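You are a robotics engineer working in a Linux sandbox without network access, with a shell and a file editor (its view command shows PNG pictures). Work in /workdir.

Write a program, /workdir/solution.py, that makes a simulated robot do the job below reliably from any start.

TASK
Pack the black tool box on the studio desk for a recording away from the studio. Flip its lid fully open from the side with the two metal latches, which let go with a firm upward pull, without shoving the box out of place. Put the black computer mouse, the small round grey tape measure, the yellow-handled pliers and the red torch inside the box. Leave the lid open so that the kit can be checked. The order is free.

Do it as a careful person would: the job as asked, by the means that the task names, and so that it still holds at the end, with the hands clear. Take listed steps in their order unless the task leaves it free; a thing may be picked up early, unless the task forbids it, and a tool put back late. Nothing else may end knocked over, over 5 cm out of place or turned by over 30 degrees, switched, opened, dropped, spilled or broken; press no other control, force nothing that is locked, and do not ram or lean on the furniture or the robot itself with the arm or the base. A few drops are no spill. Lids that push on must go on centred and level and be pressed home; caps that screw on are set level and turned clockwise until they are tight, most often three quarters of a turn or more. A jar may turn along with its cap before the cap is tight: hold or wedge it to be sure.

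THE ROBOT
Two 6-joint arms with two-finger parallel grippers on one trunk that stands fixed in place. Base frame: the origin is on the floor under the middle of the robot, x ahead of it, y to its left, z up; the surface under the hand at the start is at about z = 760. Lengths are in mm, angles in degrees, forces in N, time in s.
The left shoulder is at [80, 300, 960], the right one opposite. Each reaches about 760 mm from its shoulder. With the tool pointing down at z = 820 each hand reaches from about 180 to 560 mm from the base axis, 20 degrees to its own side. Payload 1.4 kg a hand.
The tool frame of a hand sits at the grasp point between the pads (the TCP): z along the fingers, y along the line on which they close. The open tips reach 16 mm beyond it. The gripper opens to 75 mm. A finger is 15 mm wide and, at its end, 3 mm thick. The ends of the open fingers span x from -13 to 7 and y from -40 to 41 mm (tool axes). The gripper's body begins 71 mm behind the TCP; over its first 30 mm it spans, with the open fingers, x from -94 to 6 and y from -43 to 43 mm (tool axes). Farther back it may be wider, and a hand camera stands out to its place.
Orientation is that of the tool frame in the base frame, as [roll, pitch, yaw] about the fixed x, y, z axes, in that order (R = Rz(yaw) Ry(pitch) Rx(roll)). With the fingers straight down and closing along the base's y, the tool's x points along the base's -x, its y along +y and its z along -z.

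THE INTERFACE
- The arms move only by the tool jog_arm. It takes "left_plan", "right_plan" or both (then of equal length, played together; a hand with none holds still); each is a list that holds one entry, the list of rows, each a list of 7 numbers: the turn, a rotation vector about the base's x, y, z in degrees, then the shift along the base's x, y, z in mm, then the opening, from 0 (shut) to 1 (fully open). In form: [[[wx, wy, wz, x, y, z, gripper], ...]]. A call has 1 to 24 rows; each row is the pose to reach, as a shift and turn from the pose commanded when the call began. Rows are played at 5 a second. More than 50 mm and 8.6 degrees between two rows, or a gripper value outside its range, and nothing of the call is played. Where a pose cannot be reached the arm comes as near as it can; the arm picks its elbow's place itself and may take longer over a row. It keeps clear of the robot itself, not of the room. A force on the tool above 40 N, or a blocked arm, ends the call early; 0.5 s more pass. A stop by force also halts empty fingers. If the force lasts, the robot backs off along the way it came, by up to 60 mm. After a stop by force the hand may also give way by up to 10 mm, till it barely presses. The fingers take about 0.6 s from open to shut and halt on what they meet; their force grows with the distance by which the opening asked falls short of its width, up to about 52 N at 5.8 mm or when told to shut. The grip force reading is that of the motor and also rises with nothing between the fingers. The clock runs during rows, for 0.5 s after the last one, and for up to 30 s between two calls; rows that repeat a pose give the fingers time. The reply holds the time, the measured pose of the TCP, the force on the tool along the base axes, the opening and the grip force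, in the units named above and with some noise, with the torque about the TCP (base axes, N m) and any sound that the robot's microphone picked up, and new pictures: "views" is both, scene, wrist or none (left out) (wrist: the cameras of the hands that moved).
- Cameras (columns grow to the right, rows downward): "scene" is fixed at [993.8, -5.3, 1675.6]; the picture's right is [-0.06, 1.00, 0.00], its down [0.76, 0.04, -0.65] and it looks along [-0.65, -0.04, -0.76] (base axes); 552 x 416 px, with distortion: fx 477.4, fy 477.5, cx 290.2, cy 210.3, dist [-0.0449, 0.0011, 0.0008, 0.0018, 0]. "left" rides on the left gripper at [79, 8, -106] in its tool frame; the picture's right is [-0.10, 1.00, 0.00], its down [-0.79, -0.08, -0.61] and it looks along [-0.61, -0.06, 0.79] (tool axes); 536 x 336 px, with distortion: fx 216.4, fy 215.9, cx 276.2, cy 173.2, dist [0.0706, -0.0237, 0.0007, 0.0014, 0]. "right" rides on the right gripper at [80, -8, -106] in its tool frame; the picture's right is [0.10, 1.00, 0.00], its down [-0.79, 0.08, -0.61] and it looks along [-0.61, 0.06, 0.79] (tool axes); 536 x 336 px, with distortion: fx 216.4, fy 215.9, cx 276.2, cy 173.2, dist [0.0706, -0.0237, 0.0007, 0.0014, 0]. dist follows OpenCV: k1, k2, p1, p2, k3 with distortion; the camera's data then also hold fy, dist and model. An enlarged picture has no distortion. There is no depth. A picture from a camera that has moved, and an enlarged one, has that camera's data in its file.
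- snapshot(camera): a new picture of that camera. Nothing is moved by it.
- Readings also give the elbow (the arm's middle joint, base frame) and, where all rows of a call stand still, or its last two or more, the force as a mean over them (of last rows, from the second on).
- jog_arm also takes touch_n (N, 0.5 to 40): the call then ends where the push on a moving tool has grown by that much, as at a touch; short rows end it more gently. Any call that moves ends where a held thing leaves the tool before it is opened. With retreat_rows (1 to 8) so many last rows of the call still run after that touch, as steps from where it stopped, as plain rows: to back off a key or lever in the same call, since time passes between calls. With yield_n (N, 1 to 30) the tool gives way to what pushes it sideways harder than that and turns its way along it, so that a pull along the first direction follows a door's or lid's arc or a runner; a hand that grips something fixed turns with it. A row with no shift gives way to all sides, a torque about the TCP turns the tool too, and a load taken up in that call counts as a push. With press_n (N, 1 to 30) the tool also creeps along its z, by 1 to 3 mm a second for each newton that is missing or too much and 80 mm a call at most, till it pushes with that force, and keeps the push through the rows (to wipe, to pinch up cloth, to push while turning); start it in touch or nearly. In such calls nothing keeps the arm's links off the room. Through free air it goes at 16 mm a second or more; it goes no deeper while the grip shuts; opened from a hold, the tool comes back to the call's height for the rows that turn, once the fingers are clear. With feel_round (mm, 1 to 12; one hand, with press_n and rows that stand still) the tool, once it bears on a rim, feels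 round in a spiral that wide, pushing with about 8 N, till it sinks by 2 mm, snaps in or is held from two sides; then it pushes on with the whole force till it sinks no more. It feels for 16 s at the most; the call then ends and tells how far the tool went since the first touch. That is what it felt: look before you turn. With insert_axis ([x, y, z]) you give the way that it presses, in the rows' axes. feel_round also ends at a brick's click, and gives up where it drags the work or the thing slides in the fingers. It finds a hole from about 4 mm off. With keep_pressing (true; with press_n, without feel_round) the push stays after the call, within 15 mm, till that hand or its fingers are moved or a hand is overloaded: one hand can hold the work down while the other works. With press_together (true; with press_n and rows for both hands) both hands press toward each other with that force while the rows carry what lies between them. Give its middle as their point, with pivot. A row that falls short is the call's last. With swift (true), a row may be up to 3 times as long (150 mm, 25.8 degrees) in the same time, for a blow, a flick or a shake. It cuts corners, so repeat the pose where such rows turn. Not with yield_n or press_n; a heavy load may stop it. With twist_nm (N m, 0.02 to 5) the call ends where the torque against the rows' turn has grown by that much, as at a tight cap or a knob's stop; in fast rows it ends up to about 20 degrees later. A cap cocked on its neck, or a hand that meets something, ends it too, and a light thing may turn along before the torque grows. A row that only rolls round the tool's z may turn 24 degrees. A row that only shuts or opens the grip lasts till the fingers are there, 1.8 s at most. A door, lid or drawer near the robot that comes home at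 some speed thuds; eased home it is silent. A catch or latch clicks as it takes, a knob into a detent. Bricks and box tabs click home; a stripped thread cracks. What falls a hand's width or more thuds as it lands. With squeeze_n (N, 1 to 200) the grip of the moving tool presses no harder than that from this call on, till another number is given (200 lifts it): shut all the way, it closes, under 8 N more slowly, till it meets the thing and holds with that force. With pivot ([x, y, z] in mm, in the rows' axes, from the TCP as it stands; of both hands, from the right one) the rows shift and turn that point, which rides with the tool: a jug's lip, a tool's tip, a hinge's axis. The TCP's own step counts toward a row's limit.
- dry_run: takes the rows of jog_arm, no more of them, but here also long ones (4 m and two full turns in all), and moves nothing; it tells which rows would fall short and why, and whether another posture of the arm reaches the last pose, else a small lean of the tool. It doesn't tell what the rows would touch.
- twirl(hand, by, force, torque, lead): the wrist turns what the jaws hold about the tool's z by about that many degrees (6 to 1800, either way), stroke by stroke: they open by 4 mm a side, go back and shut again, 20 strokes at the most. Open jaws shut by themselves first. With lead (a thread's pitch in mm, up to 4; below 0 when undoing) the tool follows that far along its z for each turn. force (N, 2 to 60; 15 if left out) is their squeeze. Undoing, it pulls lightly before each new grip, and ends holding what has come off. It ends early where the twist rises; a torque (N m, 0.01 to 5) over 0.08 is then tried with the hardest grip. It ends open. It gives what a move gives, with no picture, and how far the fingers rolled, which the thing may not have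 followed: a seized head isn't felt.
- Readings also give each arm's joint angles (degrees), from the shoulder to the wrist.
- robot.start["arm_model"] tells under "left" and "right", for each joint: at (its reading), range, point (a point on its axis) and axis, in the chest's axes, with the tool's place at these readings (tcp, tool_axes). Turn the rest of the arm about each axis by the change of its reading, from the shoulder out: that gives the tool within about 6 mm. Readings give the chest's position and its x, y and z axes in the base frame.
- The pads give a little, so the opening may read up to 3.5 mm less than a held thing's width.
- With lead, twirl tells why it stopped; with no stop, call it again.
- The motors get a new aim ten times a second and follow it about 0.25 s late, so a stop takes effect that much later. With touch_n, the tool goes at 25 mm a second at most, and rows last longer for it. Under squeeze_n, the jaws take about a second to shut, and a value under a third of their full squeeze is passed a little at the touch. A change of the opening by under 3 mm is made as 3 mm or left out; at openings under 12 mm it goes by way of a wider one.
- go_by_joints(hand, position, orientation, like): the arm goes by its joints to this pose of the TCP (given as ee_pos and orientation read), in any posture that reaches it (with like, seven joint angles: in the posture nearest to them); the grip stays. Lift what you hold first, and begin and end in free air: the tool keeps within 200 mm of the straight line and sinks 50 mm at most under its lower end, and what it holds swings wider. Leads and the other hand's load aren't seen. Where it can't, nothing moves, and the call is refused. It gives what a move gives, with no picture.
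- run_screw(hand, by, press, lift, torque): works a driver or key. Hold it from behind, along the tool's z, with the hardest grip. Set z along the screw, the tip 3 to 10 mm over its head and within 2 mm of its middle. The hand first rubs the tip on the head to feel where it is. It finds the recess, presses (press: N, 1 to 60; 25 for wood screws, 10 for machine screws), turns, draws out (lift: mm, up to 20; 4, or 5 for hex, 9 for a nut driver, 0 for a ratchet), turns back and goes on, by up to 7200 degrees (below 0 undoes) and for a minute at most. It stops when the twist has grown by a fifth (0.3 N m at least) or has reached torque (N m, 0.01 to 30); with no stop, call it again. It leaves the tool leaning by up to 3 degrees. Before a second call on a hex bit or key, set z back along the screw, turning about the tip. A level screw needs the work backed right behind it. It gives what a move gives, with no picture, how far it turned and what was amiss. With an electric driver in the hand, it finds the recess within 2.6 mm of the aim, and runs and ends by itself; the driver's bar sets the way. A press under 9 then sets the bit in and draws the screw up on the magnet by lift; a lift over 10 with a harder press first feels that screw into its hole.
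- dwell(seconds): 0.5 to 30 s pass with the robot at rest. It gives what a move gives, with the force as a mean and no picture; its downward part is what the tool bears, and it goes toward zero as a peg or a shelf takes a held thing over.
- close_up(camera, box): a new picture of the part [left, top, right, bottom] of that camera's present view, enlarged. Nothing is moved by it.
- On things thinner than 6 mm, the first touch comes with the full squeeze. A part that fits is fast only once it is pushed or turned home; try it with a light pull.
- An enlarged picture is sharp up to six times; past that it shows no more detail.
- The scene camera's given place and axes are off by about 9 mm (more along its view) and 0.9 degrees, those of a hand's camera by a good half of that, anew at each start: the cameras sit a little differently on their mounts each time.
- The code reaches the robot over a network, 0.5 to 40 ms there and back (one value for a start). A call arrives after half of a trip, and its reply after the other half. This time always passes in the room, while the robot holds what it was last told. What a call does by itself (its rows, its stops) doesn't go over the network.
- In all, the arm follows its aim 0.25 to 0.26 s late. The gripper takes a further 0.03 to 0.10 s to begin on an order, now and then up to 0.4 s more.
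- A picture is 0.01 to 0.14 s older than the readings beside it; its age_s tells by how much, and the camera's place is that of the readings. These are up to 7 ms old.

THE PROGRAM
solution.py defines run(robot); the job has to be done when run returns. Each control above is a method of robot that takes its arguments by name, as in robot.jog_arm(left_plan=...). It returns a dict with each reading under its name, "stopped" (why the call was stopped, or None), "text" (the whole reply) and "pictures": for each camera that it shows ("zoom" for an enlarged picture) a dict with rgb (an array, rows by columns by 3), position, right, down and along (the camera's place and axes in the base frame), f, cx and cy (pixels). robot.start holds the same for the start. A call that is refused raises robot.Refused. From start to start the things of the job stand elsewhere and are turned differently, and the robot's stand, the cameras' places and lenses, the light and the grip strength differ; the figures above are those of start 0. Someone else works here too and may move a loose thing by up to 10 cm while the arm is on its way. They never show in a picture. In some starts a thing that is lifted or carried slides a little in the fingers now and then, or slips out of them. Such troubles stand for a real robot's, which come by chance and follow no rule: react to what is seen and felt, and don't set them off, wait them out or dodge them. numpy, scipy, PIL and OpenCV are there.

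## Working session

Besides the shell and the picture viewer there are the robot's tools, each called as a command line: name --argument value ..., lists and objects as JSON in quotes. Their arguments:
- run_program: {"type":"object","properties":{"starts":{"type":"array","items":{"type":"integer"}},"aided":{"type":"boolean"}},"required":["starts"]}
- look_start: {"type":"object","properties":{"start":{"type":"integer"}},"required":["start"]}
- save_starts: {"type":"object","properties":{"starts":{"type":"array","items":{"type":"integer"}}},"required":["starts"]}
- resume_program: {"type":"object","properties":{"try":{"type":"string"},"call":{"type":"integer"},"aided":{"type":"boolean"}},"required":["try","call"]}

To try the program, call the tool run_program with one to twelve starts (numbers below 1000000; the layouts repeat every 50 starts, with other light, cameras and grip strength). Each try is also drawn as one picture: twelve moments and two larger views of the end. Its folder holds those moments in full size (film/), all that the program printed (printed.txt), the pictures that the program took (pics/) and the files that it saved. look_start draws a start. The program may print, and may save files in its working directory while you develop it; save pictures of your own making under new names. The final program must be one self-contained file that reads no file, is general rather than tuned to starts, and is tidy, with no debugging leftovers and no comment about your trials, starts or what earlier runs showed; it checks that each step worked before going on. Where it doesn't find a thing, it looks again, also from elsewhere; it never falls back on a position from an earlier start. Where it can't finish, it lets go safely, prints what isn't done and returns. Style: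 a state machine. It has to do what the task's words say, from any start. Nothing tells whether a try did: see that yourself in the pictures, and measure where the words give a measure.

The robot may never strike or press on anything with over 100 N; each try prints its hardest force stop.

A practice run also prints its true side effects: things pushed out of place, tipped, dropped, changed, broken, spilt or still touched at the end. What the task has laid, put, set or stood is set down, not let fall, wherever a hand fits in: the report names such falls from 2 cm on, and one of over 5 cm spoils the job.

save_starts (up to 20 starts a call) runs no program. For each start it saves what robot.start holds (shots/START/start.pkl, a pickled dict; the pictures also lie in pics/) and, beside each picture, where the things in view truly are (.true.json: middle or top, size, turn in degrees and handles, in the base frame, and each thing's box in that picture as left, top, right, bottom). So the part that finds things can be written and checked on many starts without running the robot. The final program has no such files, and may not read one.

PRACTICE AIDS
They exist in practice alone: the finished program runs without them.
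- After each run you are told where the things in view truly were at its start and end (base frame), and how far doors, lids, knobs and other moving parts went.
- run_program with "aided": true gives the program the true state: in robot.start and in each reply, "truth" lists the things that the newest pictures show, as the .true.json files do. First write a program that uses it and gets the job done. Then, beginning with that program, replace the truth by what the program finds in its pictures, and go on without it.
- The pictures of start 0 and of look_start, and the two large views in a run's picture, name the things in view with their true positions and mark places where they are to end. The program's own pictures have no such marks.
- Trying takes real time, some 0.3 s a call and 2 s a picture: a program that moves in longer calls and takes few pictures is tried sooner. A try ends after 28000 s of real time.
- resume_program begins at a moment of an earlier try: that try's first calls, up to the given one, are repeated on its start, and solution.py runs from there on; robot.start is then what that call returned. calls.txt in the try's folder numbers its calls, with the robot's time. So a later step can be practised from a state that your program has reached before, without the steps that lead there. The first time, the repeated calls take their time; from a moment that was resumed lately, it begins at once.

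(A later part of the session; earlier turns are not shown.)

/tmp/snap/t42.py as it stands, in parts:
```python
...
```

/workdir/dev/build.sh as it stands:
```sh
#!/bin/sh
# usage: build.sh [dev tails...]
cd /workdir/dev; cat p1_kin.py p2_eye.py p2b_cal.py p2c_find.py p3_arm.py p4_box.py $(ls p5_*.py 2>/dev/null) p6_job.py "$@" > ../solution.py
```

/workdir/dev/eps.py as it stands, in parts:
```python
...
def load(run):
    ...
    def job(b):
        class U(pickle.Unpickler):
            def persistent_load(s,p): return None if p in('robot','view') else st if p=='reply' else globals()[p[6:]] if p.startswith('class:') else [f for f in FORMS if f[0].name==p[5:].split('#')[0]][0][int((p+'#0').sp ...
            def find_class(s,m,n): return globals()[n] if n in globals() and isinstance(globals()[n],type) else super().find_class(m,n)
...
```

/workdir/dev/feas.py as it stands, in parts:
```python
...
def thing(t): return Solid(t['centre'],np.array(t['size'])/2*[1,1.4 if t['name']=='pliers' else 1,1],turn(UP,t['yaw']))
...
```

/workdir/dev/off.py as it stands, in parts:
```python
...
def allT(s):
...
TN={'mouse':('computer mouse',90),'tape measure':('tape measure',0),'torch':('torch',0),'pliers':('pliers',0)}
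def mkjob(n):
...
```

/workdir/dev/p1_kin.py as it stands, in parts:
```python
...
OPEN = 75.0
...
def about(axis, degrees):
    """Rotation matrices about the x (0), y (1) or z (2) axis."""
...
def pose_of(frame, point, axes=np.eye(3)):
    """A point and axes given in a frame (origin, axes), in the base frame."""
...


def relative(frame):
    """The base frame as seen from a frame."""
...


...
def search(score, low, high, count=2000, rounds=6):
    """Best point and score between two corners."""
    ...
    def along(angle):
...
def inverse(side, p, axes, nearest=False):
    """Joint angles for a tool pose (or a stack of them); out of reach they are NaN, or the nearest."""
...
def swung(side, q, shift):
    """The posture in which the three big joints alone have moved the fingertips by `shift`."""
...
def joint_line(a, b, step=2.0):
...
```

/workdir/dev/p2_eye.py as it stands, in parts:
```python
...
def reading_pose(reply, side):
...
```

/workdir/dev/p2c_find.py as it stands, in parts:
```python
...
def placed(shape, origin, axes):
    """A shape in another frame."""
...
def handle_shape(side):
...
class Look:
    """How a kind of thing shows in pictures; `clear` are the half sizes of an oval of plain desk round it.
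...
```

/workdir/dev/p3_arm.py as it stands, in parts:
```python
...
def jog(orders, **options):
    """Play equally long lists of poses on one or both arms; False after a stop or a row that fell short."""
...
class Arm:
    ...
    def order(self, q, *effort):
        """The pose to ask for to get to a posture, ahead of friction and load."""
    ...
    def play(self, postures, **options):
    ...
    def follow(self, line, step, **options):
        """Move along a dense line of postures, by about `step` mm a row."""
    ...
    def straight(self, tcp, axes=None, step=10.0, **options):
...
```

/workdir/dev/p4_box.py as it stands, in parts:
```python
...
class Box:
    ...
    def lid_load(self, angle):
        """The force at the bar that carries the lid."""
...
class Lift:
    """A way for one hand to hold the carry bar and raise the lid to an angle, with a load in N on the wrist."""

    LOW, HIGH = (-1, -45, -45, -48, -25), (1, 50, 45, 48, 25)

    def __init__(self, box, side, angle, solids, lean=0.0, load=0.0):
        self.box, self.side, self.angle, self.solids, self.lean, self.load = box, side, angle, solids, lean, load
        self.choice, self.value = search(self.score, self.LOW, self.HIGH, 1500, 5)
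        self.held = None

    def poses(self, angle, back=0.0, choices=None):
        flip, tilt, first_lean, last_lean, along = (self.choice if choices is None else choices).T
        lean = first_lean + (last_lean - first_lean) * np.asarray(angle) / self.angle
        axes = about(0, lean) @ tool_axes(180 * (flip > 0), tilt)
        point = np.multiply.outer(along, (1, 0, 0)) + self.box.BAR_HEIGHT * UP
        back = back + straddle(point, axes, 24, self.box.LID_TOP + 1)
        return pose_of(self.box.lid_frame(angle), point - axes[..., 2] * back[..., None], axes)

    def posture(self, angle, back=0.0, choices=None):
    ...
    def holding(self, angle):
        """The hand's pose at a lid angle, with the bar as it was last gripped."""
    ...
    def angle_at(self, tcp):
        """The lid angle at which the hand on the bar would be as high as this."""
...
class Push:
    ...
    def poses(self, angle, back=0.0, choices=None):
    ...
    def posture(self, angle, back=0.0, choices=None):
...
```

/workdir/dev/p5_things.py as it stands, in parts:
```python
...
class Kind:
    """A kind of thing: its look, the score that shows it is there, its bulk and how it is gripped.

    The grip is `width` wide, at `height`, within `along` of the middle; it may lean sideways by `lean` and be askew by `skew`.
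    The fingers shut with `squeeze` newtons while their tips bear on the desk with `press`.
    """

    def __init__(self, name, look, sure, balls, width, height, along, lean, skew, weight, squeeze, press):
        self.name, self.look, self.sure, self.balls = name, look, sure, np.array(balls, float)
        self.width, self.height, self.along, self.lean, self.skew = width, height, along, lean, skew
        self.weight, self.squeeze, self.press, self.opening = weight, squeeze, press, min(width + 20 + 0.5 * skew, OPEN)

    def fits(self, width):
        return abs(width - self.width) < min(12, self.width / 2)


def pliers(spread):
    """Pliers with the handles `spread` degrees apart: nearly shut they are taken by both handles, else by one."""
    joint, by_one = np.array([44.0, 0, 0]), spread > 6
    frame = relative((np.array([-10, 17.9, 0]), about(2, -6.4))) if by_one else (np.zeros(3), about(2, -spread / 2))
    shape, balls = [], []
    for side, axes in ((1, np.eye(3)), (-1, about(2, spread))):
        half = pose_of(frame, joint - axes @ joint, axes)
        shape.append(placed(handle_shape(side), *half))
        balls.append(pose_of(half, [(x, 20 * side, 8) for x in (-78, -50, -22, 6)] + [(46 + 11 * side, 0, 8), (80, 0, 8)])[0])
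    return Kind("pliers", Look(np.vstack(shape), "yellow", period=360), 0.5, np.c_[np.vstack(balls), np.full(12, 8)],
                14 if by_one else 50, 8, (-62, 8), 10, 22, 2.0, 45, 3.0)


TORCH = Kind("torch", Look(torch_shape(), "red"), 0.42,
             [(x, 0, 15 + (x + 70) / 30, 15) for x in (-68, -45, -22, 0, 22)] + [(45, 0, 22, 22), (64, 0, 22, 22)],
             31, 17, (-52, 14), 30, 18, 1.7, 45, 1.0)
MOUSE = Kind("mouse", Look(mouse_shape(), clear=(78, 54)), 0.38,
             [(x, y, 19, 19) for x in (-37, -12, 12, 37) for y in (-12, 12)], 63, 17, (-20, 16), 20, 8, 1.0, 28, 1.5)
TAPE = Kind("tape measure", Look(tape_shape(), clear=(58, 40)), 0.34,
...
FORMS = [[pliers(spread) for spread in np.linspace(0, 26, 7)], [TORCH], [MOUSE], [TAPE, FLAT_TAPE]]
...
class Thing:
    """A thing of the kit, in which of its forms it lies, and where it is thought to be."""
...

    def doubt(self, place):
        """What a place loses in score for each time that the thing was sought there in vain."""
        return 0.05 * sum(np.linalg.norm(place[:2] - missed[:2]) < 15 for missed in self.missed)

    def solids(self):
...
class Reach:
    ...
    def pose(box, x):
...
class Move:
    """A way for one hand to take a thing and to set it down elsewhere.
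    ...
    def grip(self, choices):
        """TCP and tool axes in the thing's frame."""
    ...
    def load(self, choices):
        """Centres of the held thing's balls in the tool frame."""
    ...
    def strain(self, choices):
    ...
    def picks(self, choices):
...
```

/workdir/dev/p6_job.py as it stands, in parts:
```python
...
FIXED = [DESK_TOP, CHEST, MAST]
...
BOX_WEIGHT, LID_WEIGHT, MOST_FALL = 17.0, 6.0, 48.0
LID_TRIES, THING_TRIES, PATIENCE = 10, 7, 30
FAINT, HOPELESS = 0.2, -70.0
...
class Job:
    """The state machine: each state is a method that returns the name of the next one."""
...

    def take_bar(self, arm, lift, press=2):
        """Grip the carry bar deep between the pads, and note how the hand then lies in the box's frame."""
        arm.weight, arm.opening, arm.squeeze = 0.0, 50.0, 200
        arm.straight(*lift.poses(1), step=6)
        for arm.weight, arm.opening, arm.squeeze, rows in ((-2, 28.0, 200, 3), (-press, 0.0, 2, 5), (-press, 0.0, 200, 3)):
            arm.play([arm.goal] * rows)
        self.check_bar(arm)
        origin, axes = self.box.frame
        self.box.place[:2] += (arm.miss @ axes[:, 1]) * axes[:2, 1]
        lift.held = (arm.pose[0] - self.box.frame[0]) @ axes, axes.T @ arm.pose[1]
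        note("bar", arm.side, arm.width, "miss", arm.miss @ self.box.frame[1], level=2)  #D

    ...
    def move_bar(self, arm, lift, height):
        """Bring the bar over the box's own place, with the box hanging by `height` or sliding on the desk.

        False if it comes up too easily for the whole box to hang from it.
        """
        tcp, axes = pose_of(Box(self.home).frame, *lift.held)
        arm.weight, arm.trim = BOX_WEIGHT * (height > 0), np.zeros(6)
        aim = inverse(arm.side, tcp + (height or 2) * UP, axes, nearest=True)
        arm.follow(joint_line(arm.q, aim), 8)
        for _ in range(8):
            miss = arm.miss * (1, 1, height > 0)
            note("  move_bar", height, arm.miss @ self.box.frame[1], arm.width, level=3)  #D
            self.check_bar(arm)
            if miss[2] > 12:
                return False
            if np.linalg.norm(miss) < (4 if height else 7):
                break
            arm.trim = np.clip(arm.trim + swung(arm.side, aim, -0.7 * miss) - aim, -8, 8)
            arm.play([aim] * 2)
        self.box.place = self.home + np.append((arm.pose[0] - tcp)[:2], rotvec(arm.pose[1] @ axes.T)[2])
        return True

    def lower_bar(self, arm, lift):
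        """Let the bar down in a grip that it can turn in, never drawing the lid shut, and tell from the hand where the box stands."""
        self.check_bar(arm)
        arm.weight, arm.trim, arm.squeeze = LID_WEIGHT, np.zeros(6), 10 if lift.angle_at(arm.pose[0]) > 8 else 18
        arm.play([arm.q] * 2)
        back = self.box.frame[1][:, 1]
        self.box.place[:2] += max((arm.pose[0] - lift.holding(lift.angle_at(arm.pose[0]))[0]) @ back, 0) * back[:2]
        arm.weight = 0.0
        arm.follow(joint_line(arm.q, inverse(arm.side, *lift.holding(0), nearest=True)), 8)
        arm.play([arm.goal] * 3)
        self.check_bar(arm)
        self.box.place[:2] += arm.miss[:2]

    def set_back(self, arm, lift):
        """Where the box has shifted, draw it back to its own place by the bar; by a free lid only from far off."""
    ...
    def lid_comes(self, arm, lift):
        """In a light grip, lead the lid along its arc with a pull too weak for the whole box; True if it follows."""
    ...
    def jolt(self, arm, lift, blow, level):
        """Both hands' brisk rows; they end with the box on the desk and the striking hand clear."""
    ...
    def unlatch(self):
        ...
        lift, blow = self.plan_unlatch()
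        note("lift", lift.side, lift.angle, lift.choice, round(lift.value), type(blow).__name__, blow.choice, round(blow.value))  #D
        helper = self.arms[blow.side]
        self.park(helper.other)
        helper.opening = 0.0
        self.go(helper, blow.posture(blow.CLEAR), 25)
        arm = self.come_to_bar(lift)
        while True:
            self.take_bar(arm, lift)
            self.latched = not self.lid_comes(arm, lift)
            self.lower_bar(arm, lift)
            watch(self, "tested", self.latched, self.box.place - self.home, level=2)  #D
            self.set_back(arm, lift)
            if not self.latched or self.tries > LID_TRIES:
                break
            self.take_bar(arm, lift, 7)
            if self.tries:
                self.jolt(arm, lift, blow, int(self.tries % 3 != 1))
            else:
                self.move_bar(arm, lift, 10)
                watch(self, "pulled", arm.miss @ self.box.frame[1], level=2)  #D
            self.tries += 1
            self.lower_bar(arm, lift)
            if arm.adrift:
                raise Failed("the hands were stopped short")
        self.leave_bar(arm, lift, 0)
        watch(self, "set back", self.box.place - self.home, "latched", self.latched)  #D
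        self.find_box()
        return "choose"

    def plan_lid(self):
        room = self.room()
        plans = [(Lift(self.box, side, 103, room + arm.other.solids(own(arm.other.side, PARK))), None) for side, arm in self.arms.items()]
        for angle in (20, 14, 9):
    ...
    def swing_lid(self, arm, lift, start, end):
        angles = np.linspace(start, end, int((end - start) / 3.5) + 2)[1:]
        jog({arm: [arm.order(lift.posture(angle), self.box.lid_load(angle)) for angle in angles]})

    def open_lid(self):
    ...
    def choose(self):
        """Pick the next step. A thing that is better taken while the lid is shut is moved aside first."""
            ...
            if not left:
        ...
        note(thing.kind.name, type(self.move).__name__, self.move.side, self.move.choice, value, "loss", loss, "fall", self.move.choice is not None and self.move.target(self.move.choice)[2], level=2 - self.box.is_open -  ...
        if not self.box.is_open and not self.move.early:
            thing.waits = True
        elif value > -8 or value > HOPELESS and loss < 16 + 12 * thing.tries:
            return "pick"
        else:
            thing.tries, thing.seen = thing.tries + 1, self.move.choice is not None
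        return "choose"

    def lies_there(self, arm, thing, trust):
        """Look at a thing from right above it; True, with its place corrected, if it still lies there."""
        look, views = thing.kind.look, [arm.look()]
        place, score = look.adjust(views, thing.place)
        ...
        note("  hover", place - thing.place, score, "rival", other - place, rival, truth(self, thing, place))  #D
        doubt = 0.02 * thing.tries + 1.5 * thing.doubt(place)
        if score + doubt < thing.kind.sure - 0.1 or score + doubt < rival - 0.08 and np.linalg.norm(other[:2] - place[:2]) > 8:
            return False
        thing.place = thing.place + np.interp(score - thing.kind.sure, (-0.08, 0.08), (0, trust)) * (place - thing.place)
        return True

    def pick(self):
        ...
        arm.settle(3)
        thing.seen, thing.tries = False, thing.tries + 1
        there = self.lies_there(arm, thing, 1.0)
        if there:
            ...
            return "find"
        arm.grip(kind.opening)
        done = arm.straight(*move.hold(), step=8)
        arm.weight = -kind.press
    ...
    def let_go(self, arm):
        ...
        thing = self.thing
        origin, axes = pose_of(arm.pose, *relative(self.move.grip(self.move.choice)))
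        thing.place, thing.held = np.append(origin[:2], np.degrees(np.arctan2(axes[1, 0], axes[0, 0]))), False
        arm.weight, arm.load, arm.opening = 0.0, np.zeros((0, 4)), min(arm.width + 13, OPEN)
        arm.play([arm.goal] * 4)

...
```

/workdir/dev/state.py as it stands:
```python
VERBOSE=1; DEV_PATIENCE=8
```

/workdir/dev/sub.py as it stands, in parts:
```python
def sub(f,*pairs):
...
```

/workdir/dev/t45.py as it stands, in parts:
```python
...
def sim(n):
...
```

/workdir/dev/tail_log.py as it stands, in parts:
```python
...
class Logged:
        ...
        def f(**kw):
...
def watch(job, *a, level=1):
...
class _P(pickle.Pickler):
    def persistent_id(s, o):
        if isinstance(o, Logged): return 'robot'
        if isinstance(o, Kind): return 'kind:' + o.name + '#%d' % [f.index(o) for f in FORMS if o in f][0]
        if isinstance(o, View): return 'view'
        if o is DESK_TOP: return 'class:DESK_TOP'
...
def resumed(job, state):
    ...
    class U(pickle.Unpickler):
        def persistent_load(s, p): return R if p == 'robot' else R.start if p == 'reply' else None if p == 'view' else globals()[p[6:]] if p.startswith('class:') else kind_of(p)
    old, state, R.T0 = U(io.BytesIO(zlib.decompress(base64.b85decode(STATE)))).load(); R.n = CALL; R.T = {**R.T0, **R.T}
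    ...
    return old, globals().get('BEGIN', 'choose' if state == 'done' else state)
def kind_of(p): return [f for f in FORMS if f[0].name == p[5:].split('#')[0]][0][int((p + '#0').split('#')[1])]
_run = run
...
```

View /workdir/view/v.png

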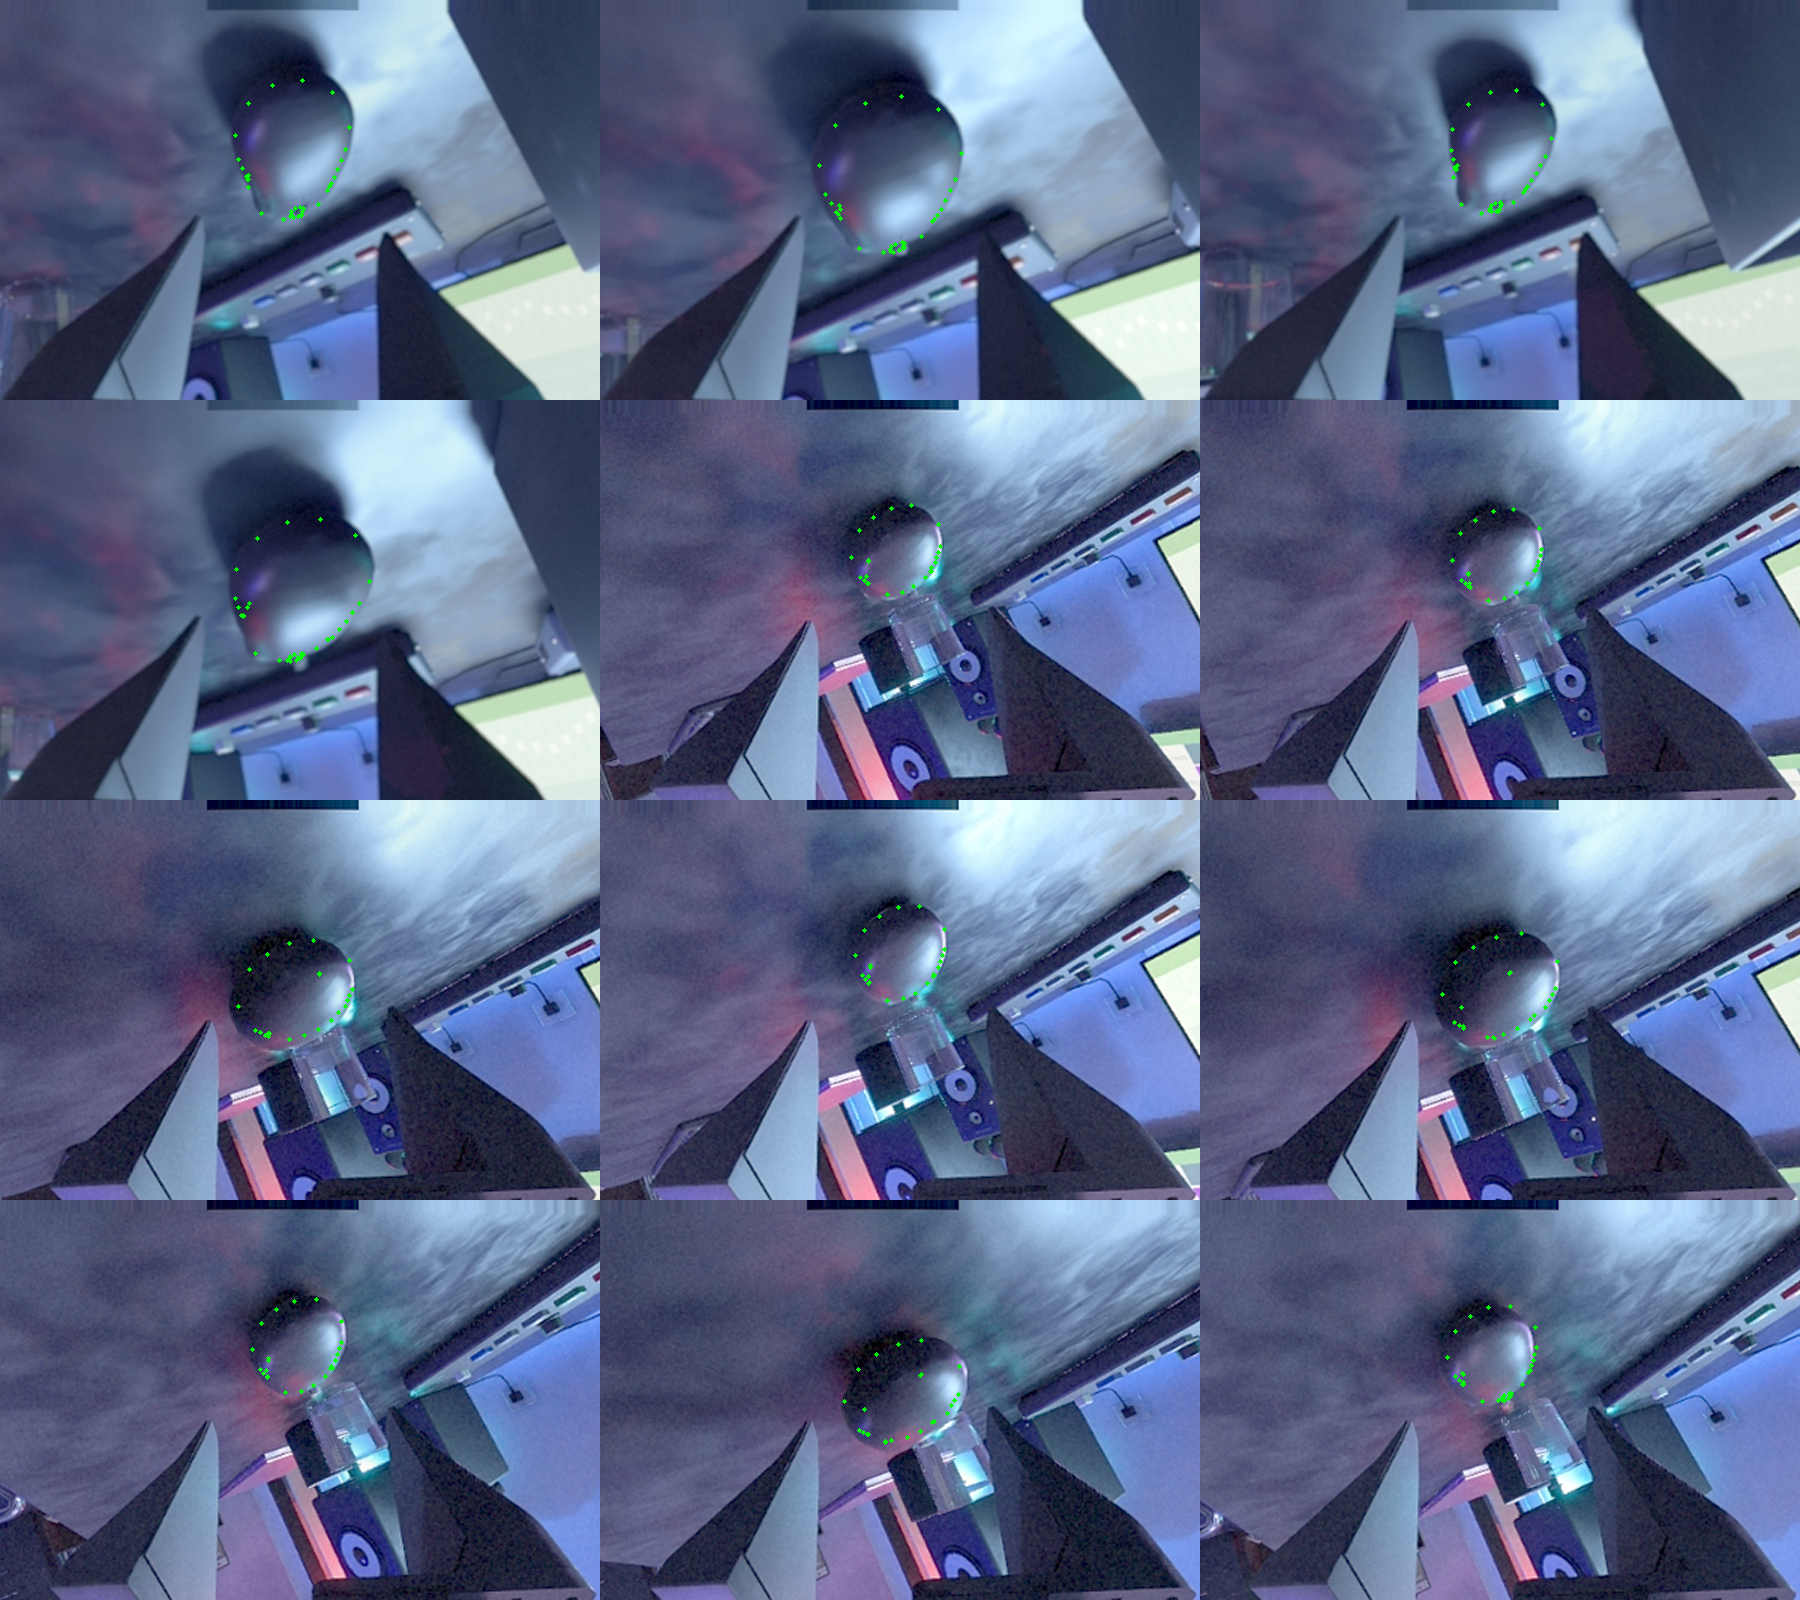

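```bash
cd /workdir/dev; export OMP_NUM_THREADS=1 OPENBLAS_NUM_THREADS=1; ls ../runs/065_start70; cat t103.py; cat off.py; cat > t106.py <<'E'
from off import *
st,log=pickle.load(open('../runs/065_start75/log.pkl','rb'))
for c in range(160,169):
    n,kw,r=log[c-1]; print(c,r['left_joint angles'], r['text'][:0])
q=inverse('left',*reading_pose(log[161][2],'left')); print(q)
for d in ((10,-5,0),(20,-10,0),(30,-15,0)): print(swung('left',q,np.array(d,float))-q)
E
python3 t106.py
```

```text
calls.txt
ckpt.pkl
film
film.png
log.pkl
pics
printed.txt
solution.py
from off import *
import off; off.VERBOSE=0
for a in sys.argv[1:]:
    n,k=a.split(':'); job=mkjob(int(n)); th=[t for t in job.things if t.kind.name[:2]==k][0]
    for t in job.things:
        if t is not th: t.place=np.array([2000.,0,0])
    job.box.angle=105*(typ(job)!='B' or k=='mo')
    for i in range(2):
        m,v,loss=job.plan_move(th); print(a,type(m).__name__,m.side,m.choice,round(v),round(m.value),'loss',round(loss),m.early,flush=True)
# offline planning with the truth:  from off import *;  job=mkjob(layout)
import sys,os,json,pickle,time
for f in ('p1_kin.py','p2_eye.py','p2b_cal.py','p2c_find.py','p3_arm.py','p4_box.py','p5_things.py','p6_job.py','tail_log.py'): exec(open('/workdir/dev/'+f).read())
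sys.path.insert(0,'/workdir/dev')
from fake import Fake
def allT(s):
    A={}
    for c in ['left','right','scene']:
        for t in json.load(open(f'/workdir/shots/{s%50}/pics/000_{c}.true.json'))['things']: A[t['name']]=t
    return A
TN={'mouse':('computer mouse',90),'tape measure':('tape measure',0),'torch':('torch',0),'pliers':('pliers',0)}
def mkjob(n):
    T=allT(n); R=Logged(Fake(n)); R.aided=False; job=Job(R); job.box=Box([*T['tool box']['centre'][:2],T['tool box']['yaw']])
    job.home=job.box.place.copy()
    for t in job.things: a,b=TN[t.kind.name]; t.place=np.array([*T[a]['centre'][:2],T[a]['yaw']+b],float)
    c=np.array([*T['tumbler']['centre'][:2],DESK])
    job.bystanders=[Solid(c,(0,0,68),radius=45),Solid(c+[30,-120,0],(0,0,68),radius=45),Solid(c+[100,900,0],(0,0,193),radius=36)]
    job.brink=Solid(apply(about(2,-3),(-500,0,0))+(c[0]-316,0,DESK),(500,2000,500),about(2,-3))
    for s,a in job.arms.items(): a.play([own(s,PARK)])
    return job
def typ(job):
    y=wrap(job.box.place[2]); return 'A' if -135<y<-45 else 'B' if 45<y<135 else 'C'
160 [18.8, 40.4, 0.0, 58.1, 73.3, 81.7, 101.0] 
161 [18.8, 40.5, 0.0, 57.9, 73.4, 81.6, 101.0] 
162 [18.9, 48.4, 0.0, 43.4, 84.5, 81.8, 100.6] 
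163 [19.1, 50.8, 0.0, 38.9, 86.6, 82.0, 100.5] 
164 [19.2, 53.1, 0.0, 34.7, 88.1, 81.8, 100.4] 
165 [19.2, 53.3, 0.0, 34.5, 87.9, 81.8, 100.3] 
166 [19.2, 53.1, 0.0, 34.9, 87.7, 81.8, 100.3] 
167 [19.2, 53.8, 0.0, 33.8, 87.7, 81.5, 100.2] 
168 [19.1, 53.9, 0.0, 33.5, 88.2, 81.3, 100.1] 
[ -18.9   48.5   43.3   84.5   -8.3 -100.6]
[-0.2  2.1 -3.6  0.   0.   0. ]
[-0.3  4.2 -7.4  0.   0.   0. ]
[ -0.5   6.5 -11.3   0.    0.    0. ]
```

```bash
cd /workdir/dev; export OMP_NUM_THREADS=1 OPENBLAS_NUM_THREADS=1; cat t104.py; cat sub.py; python3 - <<'E'
from off import *
for n in range(50):
    T=allT(n); print(n, *['%s %d,%d,%d'%(k[:2],*T[a]['centre'][:2],T[a]['yaw']) for k,(a,b) in TN.items() if T[a]['centre'][0]<262])
E
```

```text
from off import *
import off; off.VERBOSE=0
def best(n,k,**kw):
    job=mkjob(n); th=[t for t in job.things if t.kind.name[:2]==k][0]; th.kind=copy.copy(th.kind); th.kind.__dict__.update(kw)
    job.box.angle=105; o=''
    for side in SIDES:
        m=Move(th,side,FIXED+job.box.solids())
        def sc(x): return np.min([c(np.arange(len(x))) for c in m.picks(x)],0)-m.strain(x)/10
        c,v=search(sc,m.low,m.high,4000,7); o+=' | %s %s %.1f'%(side,c,np.min([f(np.arange(1)) for f in m.picks(c[None])]))
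    print(n,k,kw,o,flush=True)
for kw in ({},{'height':50},{'lean':25},{'skew':45}): best(44,'ta',**kw)
for kw in ({},{'lean':16},{'skew':25},{'along':(-62,45)},{'lean':25}): best(25,'pl',**kw)
def sub(f,*pairs):
    s=open(f).read()
    for a,b in zip(pairs[::2],pairs[1::2]):
        assert s.count(a)==1,(f,a,s.count(a)); s=s.replace(a,b)
    open(f,'w').write(s)
0
1
2
3
4 ta 261,66,-42 to 260,-228,77
5
6
7
8
9
10
11 ta 256,208,-54 pl 237,-345,29
12 ta 242,65,-143 to 242,-141,19
13
14
15
16
17
18
19
20
21
22
23
24
25 ta 215,-1,-151 pl 216,-258,88
26 ta 246,149,-116 to 214,-26,-73
27
28
29
30 to 260,15,76
31
32
33
34
35
36
37
38
39
40
41
42
43 to 258,11,-88
44 ta 224,30,10 to 244,-170,37
45
46
47
48
49
```

```bash
cd /workdir/dev; export OMP_NUM_THREADS=1 OPENBLAS_NUM_THREADS=1; cat > t104.py <<'E'
from off import *
import off; off.VERBOSE=0
def best(n,k,dx=0,kind=None,**kw):
    job=mkjob(n); th=[t for t in job.things if t.kind.name[:2]==k][0]; th.kind=copy.copy(kind or th.kind); th.kind.__dict__.update(kw); th.place[0]+=dx
    job.box.angle=105; o=''
    for side in ['right']:
        m=Move(th,side,FIXED+job.box.solids())
        def sc(x): return np.min([c(np.arange(len(x))) for c in m.picks(x)],0)-m.strain(x)/10
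        c,v=search(sc,m.low,m.high,4000,7); o+=' | %s %s %s'%(side,c,np.array([f(np.arange(1))[0] for f in m.picks(c[None])]))
    print(n,k,dx,kw,o,flush=True)
for kw in ({},{'lean':14},{'skew':32},{'skew':32,'lean':14},{'opening':62},{'skew':45}): best(25,'pl',-12,**kw)
best(25,'pl',8,FORMS[0][2]); best(25,'pl',8,FORMS[0][2],lean=25);best(25,'pl',-30,FORMS[0][2],lean=25)
E
python3 t104.py
```

```text
25 pl -12 {}  | right [ -0.  -44.7   9.6   8.   81.1] [-7.2  5.2  5.9]
25 pl -12 {'lean': 14}  | right [ -0.  -44.4   9.7   4.8  55.9] [-7.3 12.   5.8]
25 pl -12 {'skew': 32}  | right [  1.  -41.6  -7.9   8.   76.9] [-0.7 25.   8.6]
25 pl -12 {'skew': 32, 'lean': 14}  | right [  1.  -41.6  -7.8   7.7  80.8] [-0.7 25.   8.6]
25 pl -12 {'opening': 62}  | right [ -0.  -40.6   9.2   8.   67.6] [1.7 9.2 1.7]
25 pl -12 {'skew': 45}  | right [  1.  -36.6  -4.1   8.   85.5] [10.  25.  12.8]
25 pl 8 {}  | right [  1.  -26.6 -10.    8.   89.1] [20.1 25.  20.1]
25 pl 8 {'lean': 25}  | right [  0.5   7.4 -24.4   4.4  89.8] [25. 25. 25.]
25 pl -30 {'lean': 25}  | right [ -0.  -46.5  25.    8.   83. ] [-16.2 -13.6 -16.2]
```

```bash
cd /workdir/dev; export OMP_NUM_THREADS=1 OPENBLAS_NUM_THREADS=1; cp p6_job.py p6_old5.bak; cp p5_things.py p5_old2.bak; cp p4_box.py p4_old3.bak; python3 - <<'E'
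from sub import sub
sub('p5_things.py',
'''        self.weight, self.squeeze, self.press, self.opening = weight, squeeze, press, min(width + 20 + 0.5 * skew, OPEN)
''','''        self.weight, self.squeeze, self.press, self.opening = weight, squeeze, press, min(width + 20 + 0.5 * skew, OPEN)
        self.spare = None
''',
'''    The fingers shut with `squeeze` newtons while their tips bear on the desk with `press`.
''','''    The fingers shut with `squeeze` newtons while their tips bear on the desk with `press`.
    Where that grip has no room, `spare` may give the same thing with another grip, and that one's frame.
''',
'''def pliers(spread):
    """Pliers with the handles `spread` degrees apart: nearly shut they are taken by both handles, else by one."""
    joint, by_one = np.array([44.0, 0, 0]), spread > 6
    frame = relative((np.array([-10, 17.9, 0]), about(2, -6.4))) if by_one else (np.zeros(3), about(2, -spread / 2))
    shape, balls = [], []
    for side, axes in ((1, np.eye(3)), (-1, about(2, spread))):
        half = pose_of(frame, joint - axes @ joint, axes)
        shape.append(placed(handle_shape(side), *half))
        balls.append(pose_of(half, [(x, 20 * side, 8) for x in (-78, -50, -22, 6)] + [(46 + 11 * side, 0, 8), (80, 0, 8)])[0])
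    return Kind("pliers", Look(np.vstack(shape), "yellow", period=360), 0.5, np.c_[np.vstack(balls), np.full(12, 8)],
                14 if by_one else 50, 8, (-62, 8), 10, 22, 2.0, 45, 3.0)
''','''def pliers(spread):
    """Pliers with the handles `spread` degrees apart: nearly shut they are taken by both handles, else by either one."""
    joint, turned, spare = np.array([44.0, 0, 0]), about(2, spread), None
    halves = {1: (np.zeros(3), np.eye(3)), -1: (joint - turned @ joint, turned)}
    grips = [(pose_of(halves[side], (-10, 17.9 * side, 0), about(2, -6.4 * side)), 14, 6 + spread / 2) for side in (-1, 1)]
    for frame, width, skew in grips + [((np.zeros(3), about(2, spread / 2)), 50, 22)] * int(spread < 6):
        shape, balls = [], []
        for side, half in halves.items():
            half = pose_of(relative(frame), *half)
            shape.append(placed(handle_shape(side), *half))
            balls.append(pose_of(half, [(x, 20 * side, 8) for x in (-78, -50, -22, 6)] + [(46 + 11 * side, 0, 8), (80, 0, 8)])[0])
        kind = Kind("pliers", Look(np.vstack(shape), "yellow", period=360), 0.5, np.c_[np.vstack(balls), np.full(12, 8)],
                    width, 8, (-62, 8), 10, skew, 2.0, 45, 3.0)
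        kind.spare, spare = spare and (spare[0], pose_of(relative(frame), *spare[1])), (kind, frame)
    return kind
''',
'''63, 17, (-20, 16), 20, 8, 1.0, 28, 1.5)''','''63, 17, (-20, 16), 14, 8, 1.0, 28, 1.5)''',
'''    def doubt(self, place):''','''    def lay(self, origin, axes):
        self.place = np.append(origin[:2], np.degrees(np.arctan2(axes[1, 0], axes[0, 0])))

    def doubt(self, place):''')
sub('p4_box.py',
'''        lean = first_lean + (last_lean - first_lean) * np.asarray(angle) / self.angle
''','''        lean = first_lean + (last_lean - first_lean) * np.interp(angle, (max(self.angle - 55, 0), self.angle), (0, 1))
''',
'''    """A way for one hand to hold the carry bar and raise the lid to an angle, with a load in N on the wrist."""
''','''    """A way for one hand to hold the carry bar and raise the lid to an angle, with a load in N on the wrist.

    The bar turns in the fingers only late in the swing, where that friction no longer drags the box along.
    """
''')
sub('p6_job.py',
'''    def take_bar(self, arm, lift, press=2):
        """Grip the carry bar deep between the pads, and note how the hand then lies in the box's frame."""
        arm.weight, arm.opening, arm.squeeze = 0.0, 50.0, 200
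        arm.straight(*lift.poses(1), step=6)
        for arm.weight, arm.opening, arm.squeeze, rows in ((-2, 28.0, 200, 3), (-press, 0.0, 2, 5), (-press, 0.0, 200, 3)):
            arm.play([arm.goal] * rows)
''','''    def take_bar(self, arm, lift, press=0):
        """Grip the carry bar, and note how the hand then lies in the box's frame.

        A press seats it deep between the pads for a hard pull, but would latch a free lid again.
        """
        arm.grip(50, 200)
        arm.weight = 0.0
        for arm.opening, back in ((50.0, 8), (29.0, 0)):
            arm.straight(*lift.poses(1.5, back), step=3 + back / 2)
        for arm.weight, arm.opening, arm.squeeze, rows in ((-press, 0.0, 2, 5), (-press, 0.0, 200 if press else 18, 3)):
            arm.play([arm.goal] * rows)
''',
'''            if np.linalg.norm(miss) < (4 if height else 7):
                break
            arm.trim = np.clip(arm.trim + swung(arm.side, aim, -0.7 * miss) - aim, -8, 8)
            arm.play([aim] * 2)
''','''            if np.linalg.norm(miss) < (4 if height else 7) or max(abs(arm.trim)) > 9:
                break
            trim = arm.trim + swung(arm.side, aim, -0.7 * miss) - aim
            arm.trim = trim * min(1, 10 / max(abs(trim)))
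            arm.play([aim] * 2)
''',
'''        arm.weight, arm.trim, arm.squeeze = LID_WEIGHT, np.zeros(6), 10 if lift.angle_at(arm.pose[0]) > 8 else 18
''','''        arm.weight, arm.trim, arm.squeeze = LID_WEIGHT, np.zeros(6), 14
''',
'''        arm.weight = 0.0
        arm.follow(joint_line(arm.q, inverse(arm.side, *lift.holding(0), nearest=True)), 8)
''','''        arm.weight = LID_WEIGHT / 2
        arm.follow(joint_line(arm.q, inverse(arm.side, *lift.holding(1.5), nearest=True)), 8)
''',
'''            self.take_bar(arm, lift)
            self.latched = not self.lid_comes(arm, lift)
            self.lower_bar(arm, lift)
            watch(self, "tested", self.latched, self.box.place - self.home, level=2)  #D
            self.set_back(arm, lift)
            if not self.latched or self.tries > LID_TRIES:
                break
            self.take_bar(arm, lift, 7)
            if self.tries:
                self.jolt(arm, lift, blow, int(self.tries % 3 != 1))
            else:
                self.move_bar(arm, lift, 10)
                watch(self, "pulled", arm.miss @ self.box.frame[1], level=2)  #D
            self.tries += 1
            self.lower_bar(arm, lift)
''','''            if self.tries:
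                self.take_bar(arm, lift)
                self.latched = not self.lid_comes(arm, lift)
                self.lower_bar(arm, lift)
                watch(self, "tested", self.latched, self.box.place - self.home, level=2)  #D
                self.set_back(arm, lift)
            if not self.latched or self.tries > LID_TRIES:
                break
            self.take_bar(arm, lift, 7)
            self.tries += 1
            if self.tries > 1:
                self.jolt(arm, lift, blow, int(self.tries % 3 != 2))
            else:
                self.move_bar(arm, lift, 10)
                watch(self, "pulled", arm.miss @ self.box.frame[1], level=2)  #D
            self.lower_bar(arm, lift)
''',
'''        angles = np.linspace(start, end, int((end - start) / 3.5) + 2)[1:]
        jog({arm: [arm.order(lift.posture(angle), self.box.lid_load(angle)) for angle in angles]})
''','''        angles, twist = np.linspace(start, end, int((end - start) / 3.5) + 2)[1:], -0.25 * self.box.frame[1][:, 0]
        jog({arm: [arm.order(lift.posture(angle), self.box.lid_load(angle), twist) for angle in angles]})
''',
'''        if not self.box.is_open and not self.move.early:
            thing.waits = True
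        elif value > -8 or value > HOPELESS and loss < 16 + 12 * thing.tries:
            return "pick"
        else:
            thing.tries, thing.seen = thing.tries + 1, self.move.choice is not None
        return "choose"
''','''        if not self.box.is_open and not self.move.early:
            thing.waits = True
        elif value > -8 or value > HOPELESS and loss < 16 + 12 * thing.tries:
            return "pick"
        elif value < HOPELESS and thing.kind.spare:
            thing.kind, frame = thing.kind.spare
            thing.lay(*pose_of(thing.frame, *frame))
        else:
            thing.tries, thing.seen = thing.tries + 1, value > HOPELESS
        return "choose"
''',
'''        doubt = 0.02 * thing.tries + 1.5 * thing.doubt(place)
        if score + doubt < thing.kind.sure - 0.1 or score + doubt < rival - 0.08 and np.linalg.norm(other[:2] - place[:2]) > 8:
            return False
        thing.place = thing.place + np.interp(score - thing.kind.sure, (-0.08, 0.08), (0, trust)) * (place - thing.place)
''','''        sure, doubt = thing.kind.sure, thing.doubt(place)
        elsewhere = np.linalg.norm(other[:2] - place[:2]) > 8 and rival > max(score + 0.08, sure + 0.08) + 3 * doubt
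        if elsewhere or score < sure - 0.12 - 2 * doubt:
            return False
        thing.place = thing.place + np.interp(score - sure, (-0.06, 0.1), (0, trust)) * (place - thing.place)
''',
'''        thing.seen, thing.tries = False, thing.tries + 1
        there =''','''        thing.seen, thing.tries = False, thing.tries + 0.5
        there =''',
'''        arm.grip(kind.opening)
        done =''','''        thing.tries += 0.5
        arm.grip(kind.opening)
        done =''',
'''        origin, axes = pose_of(arm.pose, *relative(self.move.grip(self.move.choice)))
        thing.place, thing.held = np.append(origin[:2], np.degrees(np.arctan2(axes[1, 0], axes[0, 0]))), False
''','''        thing.lay(*pose_of(arm.pose, *relative(self.move.grip(self.move.choice))))
        thing.held = False
''',
'LID_TRIES, THING_TRIES, PATIENCE = 10, 7, 30','LID_TRIES, THING_TRIES, PATIENCE = 12, 10, 40')
sub('tail_log.py',
'''        if isinstance(o, Kind): return 'kind:' + o.name + '#%d' % [f.index(o) for f in FORMS if o in f][0]
''','''        if isinstance(o, Kind): return 'kind:' + o.name + '#%d' % [family(f).index(o) for f in FORMS if o in family(f)][0]
''',
'''def kind_of(p): return [f for f in FORMS if f[0].name''','''def family(f):
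    f = list(f)
    for k in f: f += [k.spare[0]] if k.spare else []
    return f
def kind_of(p): return [family(f) for f in FORMS if f[0].name''')
sub('eps.py',"[f for f in FORMS if f[0].name==p[5:].split('#')[0]][0][int((p+'#0').split('#')[1])]","kind_of(p)")
E
grep -n "def pose_of" -A8 p1_kin.py; grep -n "def relative" -A5 p1_kin.py; cat t45.py; cat dry.py; cat x_dry.py
```

```text
67:def pose_of(frame, point, axes=np.eye(3)):
68-    """A point and axes given in a frame (origin, axes), in the base frame."""
69-    return frame[0] + apply(frame[1], point), frame[1] @ axes
70-
71-
72-def relative(frame):
73-    """The base frame as seen from a frame."""
74-    return -frame[0] @ frame[1], frame[1].T
75-
72:def relative(frame):
73-    """The base frame as seen from a frame."""
74-    return -frame[0] @ frame[1], frame[1].T
75-
76-
77-def climb(score, points, spread, rounds=6, keep=8, children=200, low=-np.inf, high=np.inf):
# offline: whole choose logic with the truth, routes included
from off import *
from t42 import margin
import off
off.VERBOSE=0
def sim(n):
    job=mkjob(n); o='%2d %s '%(n,typ(job)); t0=time.time()
    for t in job.things: t.seen=True
    for _ in range(60):
        st=job.choose()
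        if st=='find': job.thing.seen=True; continue
        if st=='choose': continue
        if st=='finish': break
        if st=='unlatch':
            l,b=job.plan_unlatch(); l2,p=job.plan_lid(); o+='[%s %d %d lid%d] '%(type(b).__name__[0],l.value,b.value,l2.value); job.box.angle=105; continue
        th,p=job.thing,job.move; m=margin(p); arm=job.arms[p.side]; r=''
        try:
            job.park(arm.other); arm.opening=OPEN; job.go(arm,inverse(arm.side,*backed(*p.hold(),p.choice[4]),nearest=True))
            arm.opening=th.kind.width; arm.play([arm.goal]); arm.load=np.c_[p.load(p.choice),th.kind.balls[:,3]]; th.held=True
            job.go(arm,inverse(arm.side,*backed(*p.target(p.choice)[:2],*p.WAY_OUT[-1]),nearest=True))
        except Failed as e: r='NOPATH'
        arm.load=np.zeros((0,4)); th.held=False; arm.opening=OPEN
        tcp,ax,fall=p.target(p.choice); g=p.grip(p.choice); O=ax@g[1].T; org=tcp-O@g[0]
        th.place=np.array([*org[:2],np.degrees(np.arctan2(O[1,0],O[0,0]))]); th.packed=isinstance(p,Packing); th.waits=True
        o+='%s%s:%s%d m%d%s%s '%(th.kind.name[:2],"'"*th.tries,p.side[0],p.value,m,(' f%d s%d'%(fall,np.degrees(np.arccos(min(O[2,2],1)))) if th.packed else '>'),r)+'| '
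        try: job.park(arm)
        except Failed: o+='NOPARK '; arm.play([own(arm.side,PARK)])
    print(o,''.join('MISSING '+t.kind.name for t in job.things if not t.packed),'%.0fs'%(time.time()-t0),flush=True)
if __name__=='__main__':
    for n in map(int,sys.argv[1:]): sim(n)
# usage: dry.py RUN CALL : play solution.py against a kinematic stand-in from that moment
import sys,runpy,pickle,os
sys.path.insert(0,'/workdir/dev')
from fake import Fake
run,call=sys.argv[1],int(sys.argv[2])
st,log=pickle.load(open('/workdir/runs/'+run+'/log.pkl','rb'))
f=Fake(int(run.split('start')[1])%50); T=f.start['truth']
f.start=dict([r for n,k,r in log[:call] if 'left_ee_pos' in r][-1],truth=T,stopped=None); f.s=dict(f.start)
g=runpy.run_path('/workdir/solution.py'); os.chdir('/tmp'); g['run'](f)

_lc=Job.lid_comes; _n=[0]
def _l(s,a,l):
    _lc(s,a,l); _n[0]+=1; return _n[0]>4
Job.lid_comes=_l
Job.find_box=lambda s: (_ for _ in ()).throw(SystemExit)
Job.check_bar=lambda s,a: None
```

```bash
cd /workdir/dev; export OMP_NUM_THREADS=1 OPENBLAS_NUM_THREADS=1; sed -i "s/\"'\"\*th.tries/\"'\"*int(th.tries)/" t45.py; python3 - <<'E'
from off import *
for f in (FORMS[0][0],FORMS[0][1],FORMS[0][4]):
    t=Thing(FORMS[0]); t.kind=f; t.place=np.array([300.,20,40]); c=t.solids()[0].centres
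    while t.kind.spare:
        t.kind,fr=t.kind.spare; t.lay(*pose_of(t.frame,*fr)); print(t.kind.width,t.kind.opening,t.place,abs(t.solids()[0].centres-c).max())
E
cat > t107.py <<'E'
from t45 import *
import t45
_m=mkjob
def mk(n):
    j=_m(n); p=j.things[0]; p.place[:2]-=about(2,p.place[2])[:2,:2]@(0,-9); 
    if n==25: p.place[0]-=4
    return j
t45.mkjob=mk
for n in map(int,sys.argv[1:]): sim(n)
E
(python3 t107.py 25 20 39 > /tmp/a.txt 2>&1 &) ; python3 t107.py 7 10 13; sleep 20; cat /tmp/a.txt
```

```text
14 37.0 [280.8  27.3  33.6] 5.684341886080802e-14
14 37.0 [303.8  -0.1  46.4] 5.684341886080802e-14
14 38.083333333333336 [281.1  28.   31.4] 5.684341886080802e-14
14 38.083333333333336 [306.7  -2.5  48.6] 5.684341886080802e-14
14 41.333333333333336 [342.4  -9.6  70.1] 5.684341886080802e-14
 7 B [K 17 8 lid14] pl:r-11 m6 f23 s13 | to:l-21 m5 f36 s36 | mo:r-6 m10 f33 s38 | ta:r4 m12 f24 s15 |   109s
10 B [K 16 8 lid12] pl:l-27 m5 f34 s22 | to:l-30 m6 f43 s54 | mo:r15 m15> | mo:l-23 m10 f43 s64 | ta:l-4 m10 f31 s10 |   108s
13 B [K 17 8 lid14] pl:r0 m10 f30 s31 | to:r3 m8 f15 s46 | mo:r3 m12 f26 s44 | ta:r5 m18 f29 s31 |   81s
25 A [F 14 5 lid13] pl:r-3 m12> | pl:r22 m18 f0 s1 | to:l22 m19 f1 s9 | mo:r17 m17 f14 s24 | ta:l21 m16 f2 s4 |   101s
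20 B ta:l12 m18> | [K 17 8 lid14] pl:r-10 m8 f33 s35 | to:r-22 m8 f41 s41 | mo:r-19 m5 f29 s32 | ta:r0 m15 f35 s5 |   117s
39 B [K 16 8 lid12] pl:r-21 m6 f36 s42 | to:r-15 m5 f31 s41 | mo:r-10 m10 f34 s61 | ta:r-1 m14 f33 s10 |   79s
```

```bash
cd /workdir/dev; export OMP_NUM_THREADS=1 OPENBLAS_NUM_THREADS=1; python3 mkck.py 065_start70 | head -20; cat mkck.py
```

```text
065_start70 [(0, 0, 'survey'), (1, 48, 'choose'), (2, 48, 'choose'), (3, 48, 'choose'), (4, 48, 'find'), (5, 54, 'choose'), (6, 55, 'choose'), (7, 56, 'pick'), (8, 72, 'put'), (9, 89, 'check'), (10, 95, 'choose'), (11, 96, 'unlatch'), (12, 175, 'recover'), (13, 191, 'choose'), (14, 192, 'unlatch'), (15, 225, 'recover'), (16, 237, 'choose'), (17, 238, 'unlatch'), (18, 292, 'choose'), (19, 293, 'open_lid'), (20, 320, 'choose'), (21, 321, 'pick'), (22, 339, 'put'), (23, 357, 'check'), (24, 364, 'choose'), (25, 365, 'pick'), (26, 371, 'find'), (27, 377, 'choose'), (28, 378, 'pick'), (29, 393, 'find'), (30, 399, 'choose'), (31, 400, 'pick'), (32, 419, 'put'), (33, 436, 'check'), (34, 473, 'choose'), (35, 474, 'pick'), (36, 492, 'put'), (37, 508, 'check'), (38, 514, 'choose'), (39, 515, 'pick'), (40, 535, 'put'), (41, 548, 'check'), (42, 554, 'choose'), (43, 555, 'pick'), (44, 563, 'find'), (45, 569, 'choose'), (46, 570, 'pick'), (47, 579, 'find'), (48, 592, 'choose'), (49, 593, 'pick'), (50, 606, 'recover'), (51, 620, 'choose'), (52, 621, 'find'), (53, 631, 'choose'), (54, 632, 'pick'), (55, 650, 'find'), (56, 657, 'choose'), (57, 658, 'pick'), (58, 671, 'recover'), (59, 680, 'choose'), (60, 681, 'find'), (61, 688, 'choose'), (62, 689, 'pick'), (63, 704, 'recover'), (64, 717, 'choose'), (65, 718, 'finish'), (66, 725, 'done')]
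# usage: mkck.py RUN | RUN:INDEX ... -> dev/state.py ; prints the calls to resume from
import sys,pickle,zlib,base64
out=[]
for a in sys.argv[1:]:
    run,*i=a.split(':'); ck=pickle.load(open('/workdir/runs/'+run+'/ckpt.pkl','rb'))
    if not i: print(run,[(i,c[0],c[1]) for i,c in enumerate(ck)]); continue
    n,s,b,*t=ck[int(i[0])]; t=t[0] if t else pickle.load(open('/workdir/runs/'+run+'/log.pkl','rb'))[1][n-1][2]['t']
    r=pickle.load(open('/workdir/runs/'+run+'/log.pkl','rb')); r=[e[2] for e in r[1] if abs(e[2].get('t',-9)-t)<0.06 and 'left_ee_pos' in e[2]] or [r[0]]; t=[t]+list(r[-1]['left_ee_pos'])+list(r[-1]['right_ee_pos'])
    out.append((t,base64.b85encode(zlib.compress(b)).decode(),n)); print('resume',run,'call',n,s,t)
if out: open('/workdir/dev/state.py','w').write('\nSTATES=%r\n'%out)
```

```bash
cd /workdir/dev; export OMP_NUM_THREADS=1 OPENBLAS_NUM_THREADS=1; python3 mkck.py 065_start70:11; echo "VERBOSE=1; DEV_PATIENCE=8" >> state.py; ./build.sh state.py tail_log.py x_dry.py; timeout 500 python3 dry.py 065_start70 96 2>&1 | tail -20; python3 mkck.py 065_start70:19; echo "VERBOSE=1; DEV_PATIENCE=8" >> state.py; cat > x_dry2.py <<'E'

Job.lid_comes=lambda s,a,l: True
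Job.find_box=lambda s: (_ for _ in ()).throw(SystemExit)
Job.check_bar=lambda s,a: None
E
./build.sh state.py tail_log.py x_dry2.py; timeout 500 python3 dry.py 065_start70 293 2>&1 | tail; echo "VERBOSE=1; DEV_PATIENCE=12" > state.py; ./build.sh state.py tail_log.py
```

```text
resume 065_start70 call 96 unlatch [214.4, 369.3, -101.2, 932.4, 277.4, -434.2, 1080.8]
== 96 unlatch t 214
lift left 18 [ -0.3  -1.8 -17.7 -10.3  -0.8] 18 Knock [  -3.2   10.7   11.1 -126. ] 9
133 blow 0 width 0.0 | lid -0.0 z 0 0 box [0. 0.] 0.0
161 blow 1 width 0.0 | lid -0.0 z 0 0 box [0. 0.] 0.0
186 blow 1 width 0.0 | lid -0.0 z 0 0 box [0. 0.] 0.0
214 blow 0 width 0.0 | lid -0.0 z 0 0 box [0. 0.] 0.0
230 set back [-8.  -0.4  0.1] latched False | lid -0.0 z 0 0 box [0. 0.] 0.0
resume 065_start70 call 293 open_lid [577.1, 359.1, 250.5, 1128.2, 373.9, 46.9, 1103.3]
== 293 open_lid t 577
lift left 103 [  0.7  -5.8 -18.7  15.1  -0.9] 15 None
306 lifted 0.0 [-8.3 -5.9 -0.1] | lid -0.0 z 0 0 box [0. 0.] 0.0
312 left | lid -0.0 z 0 0 box [0. 0.] 0.0
```

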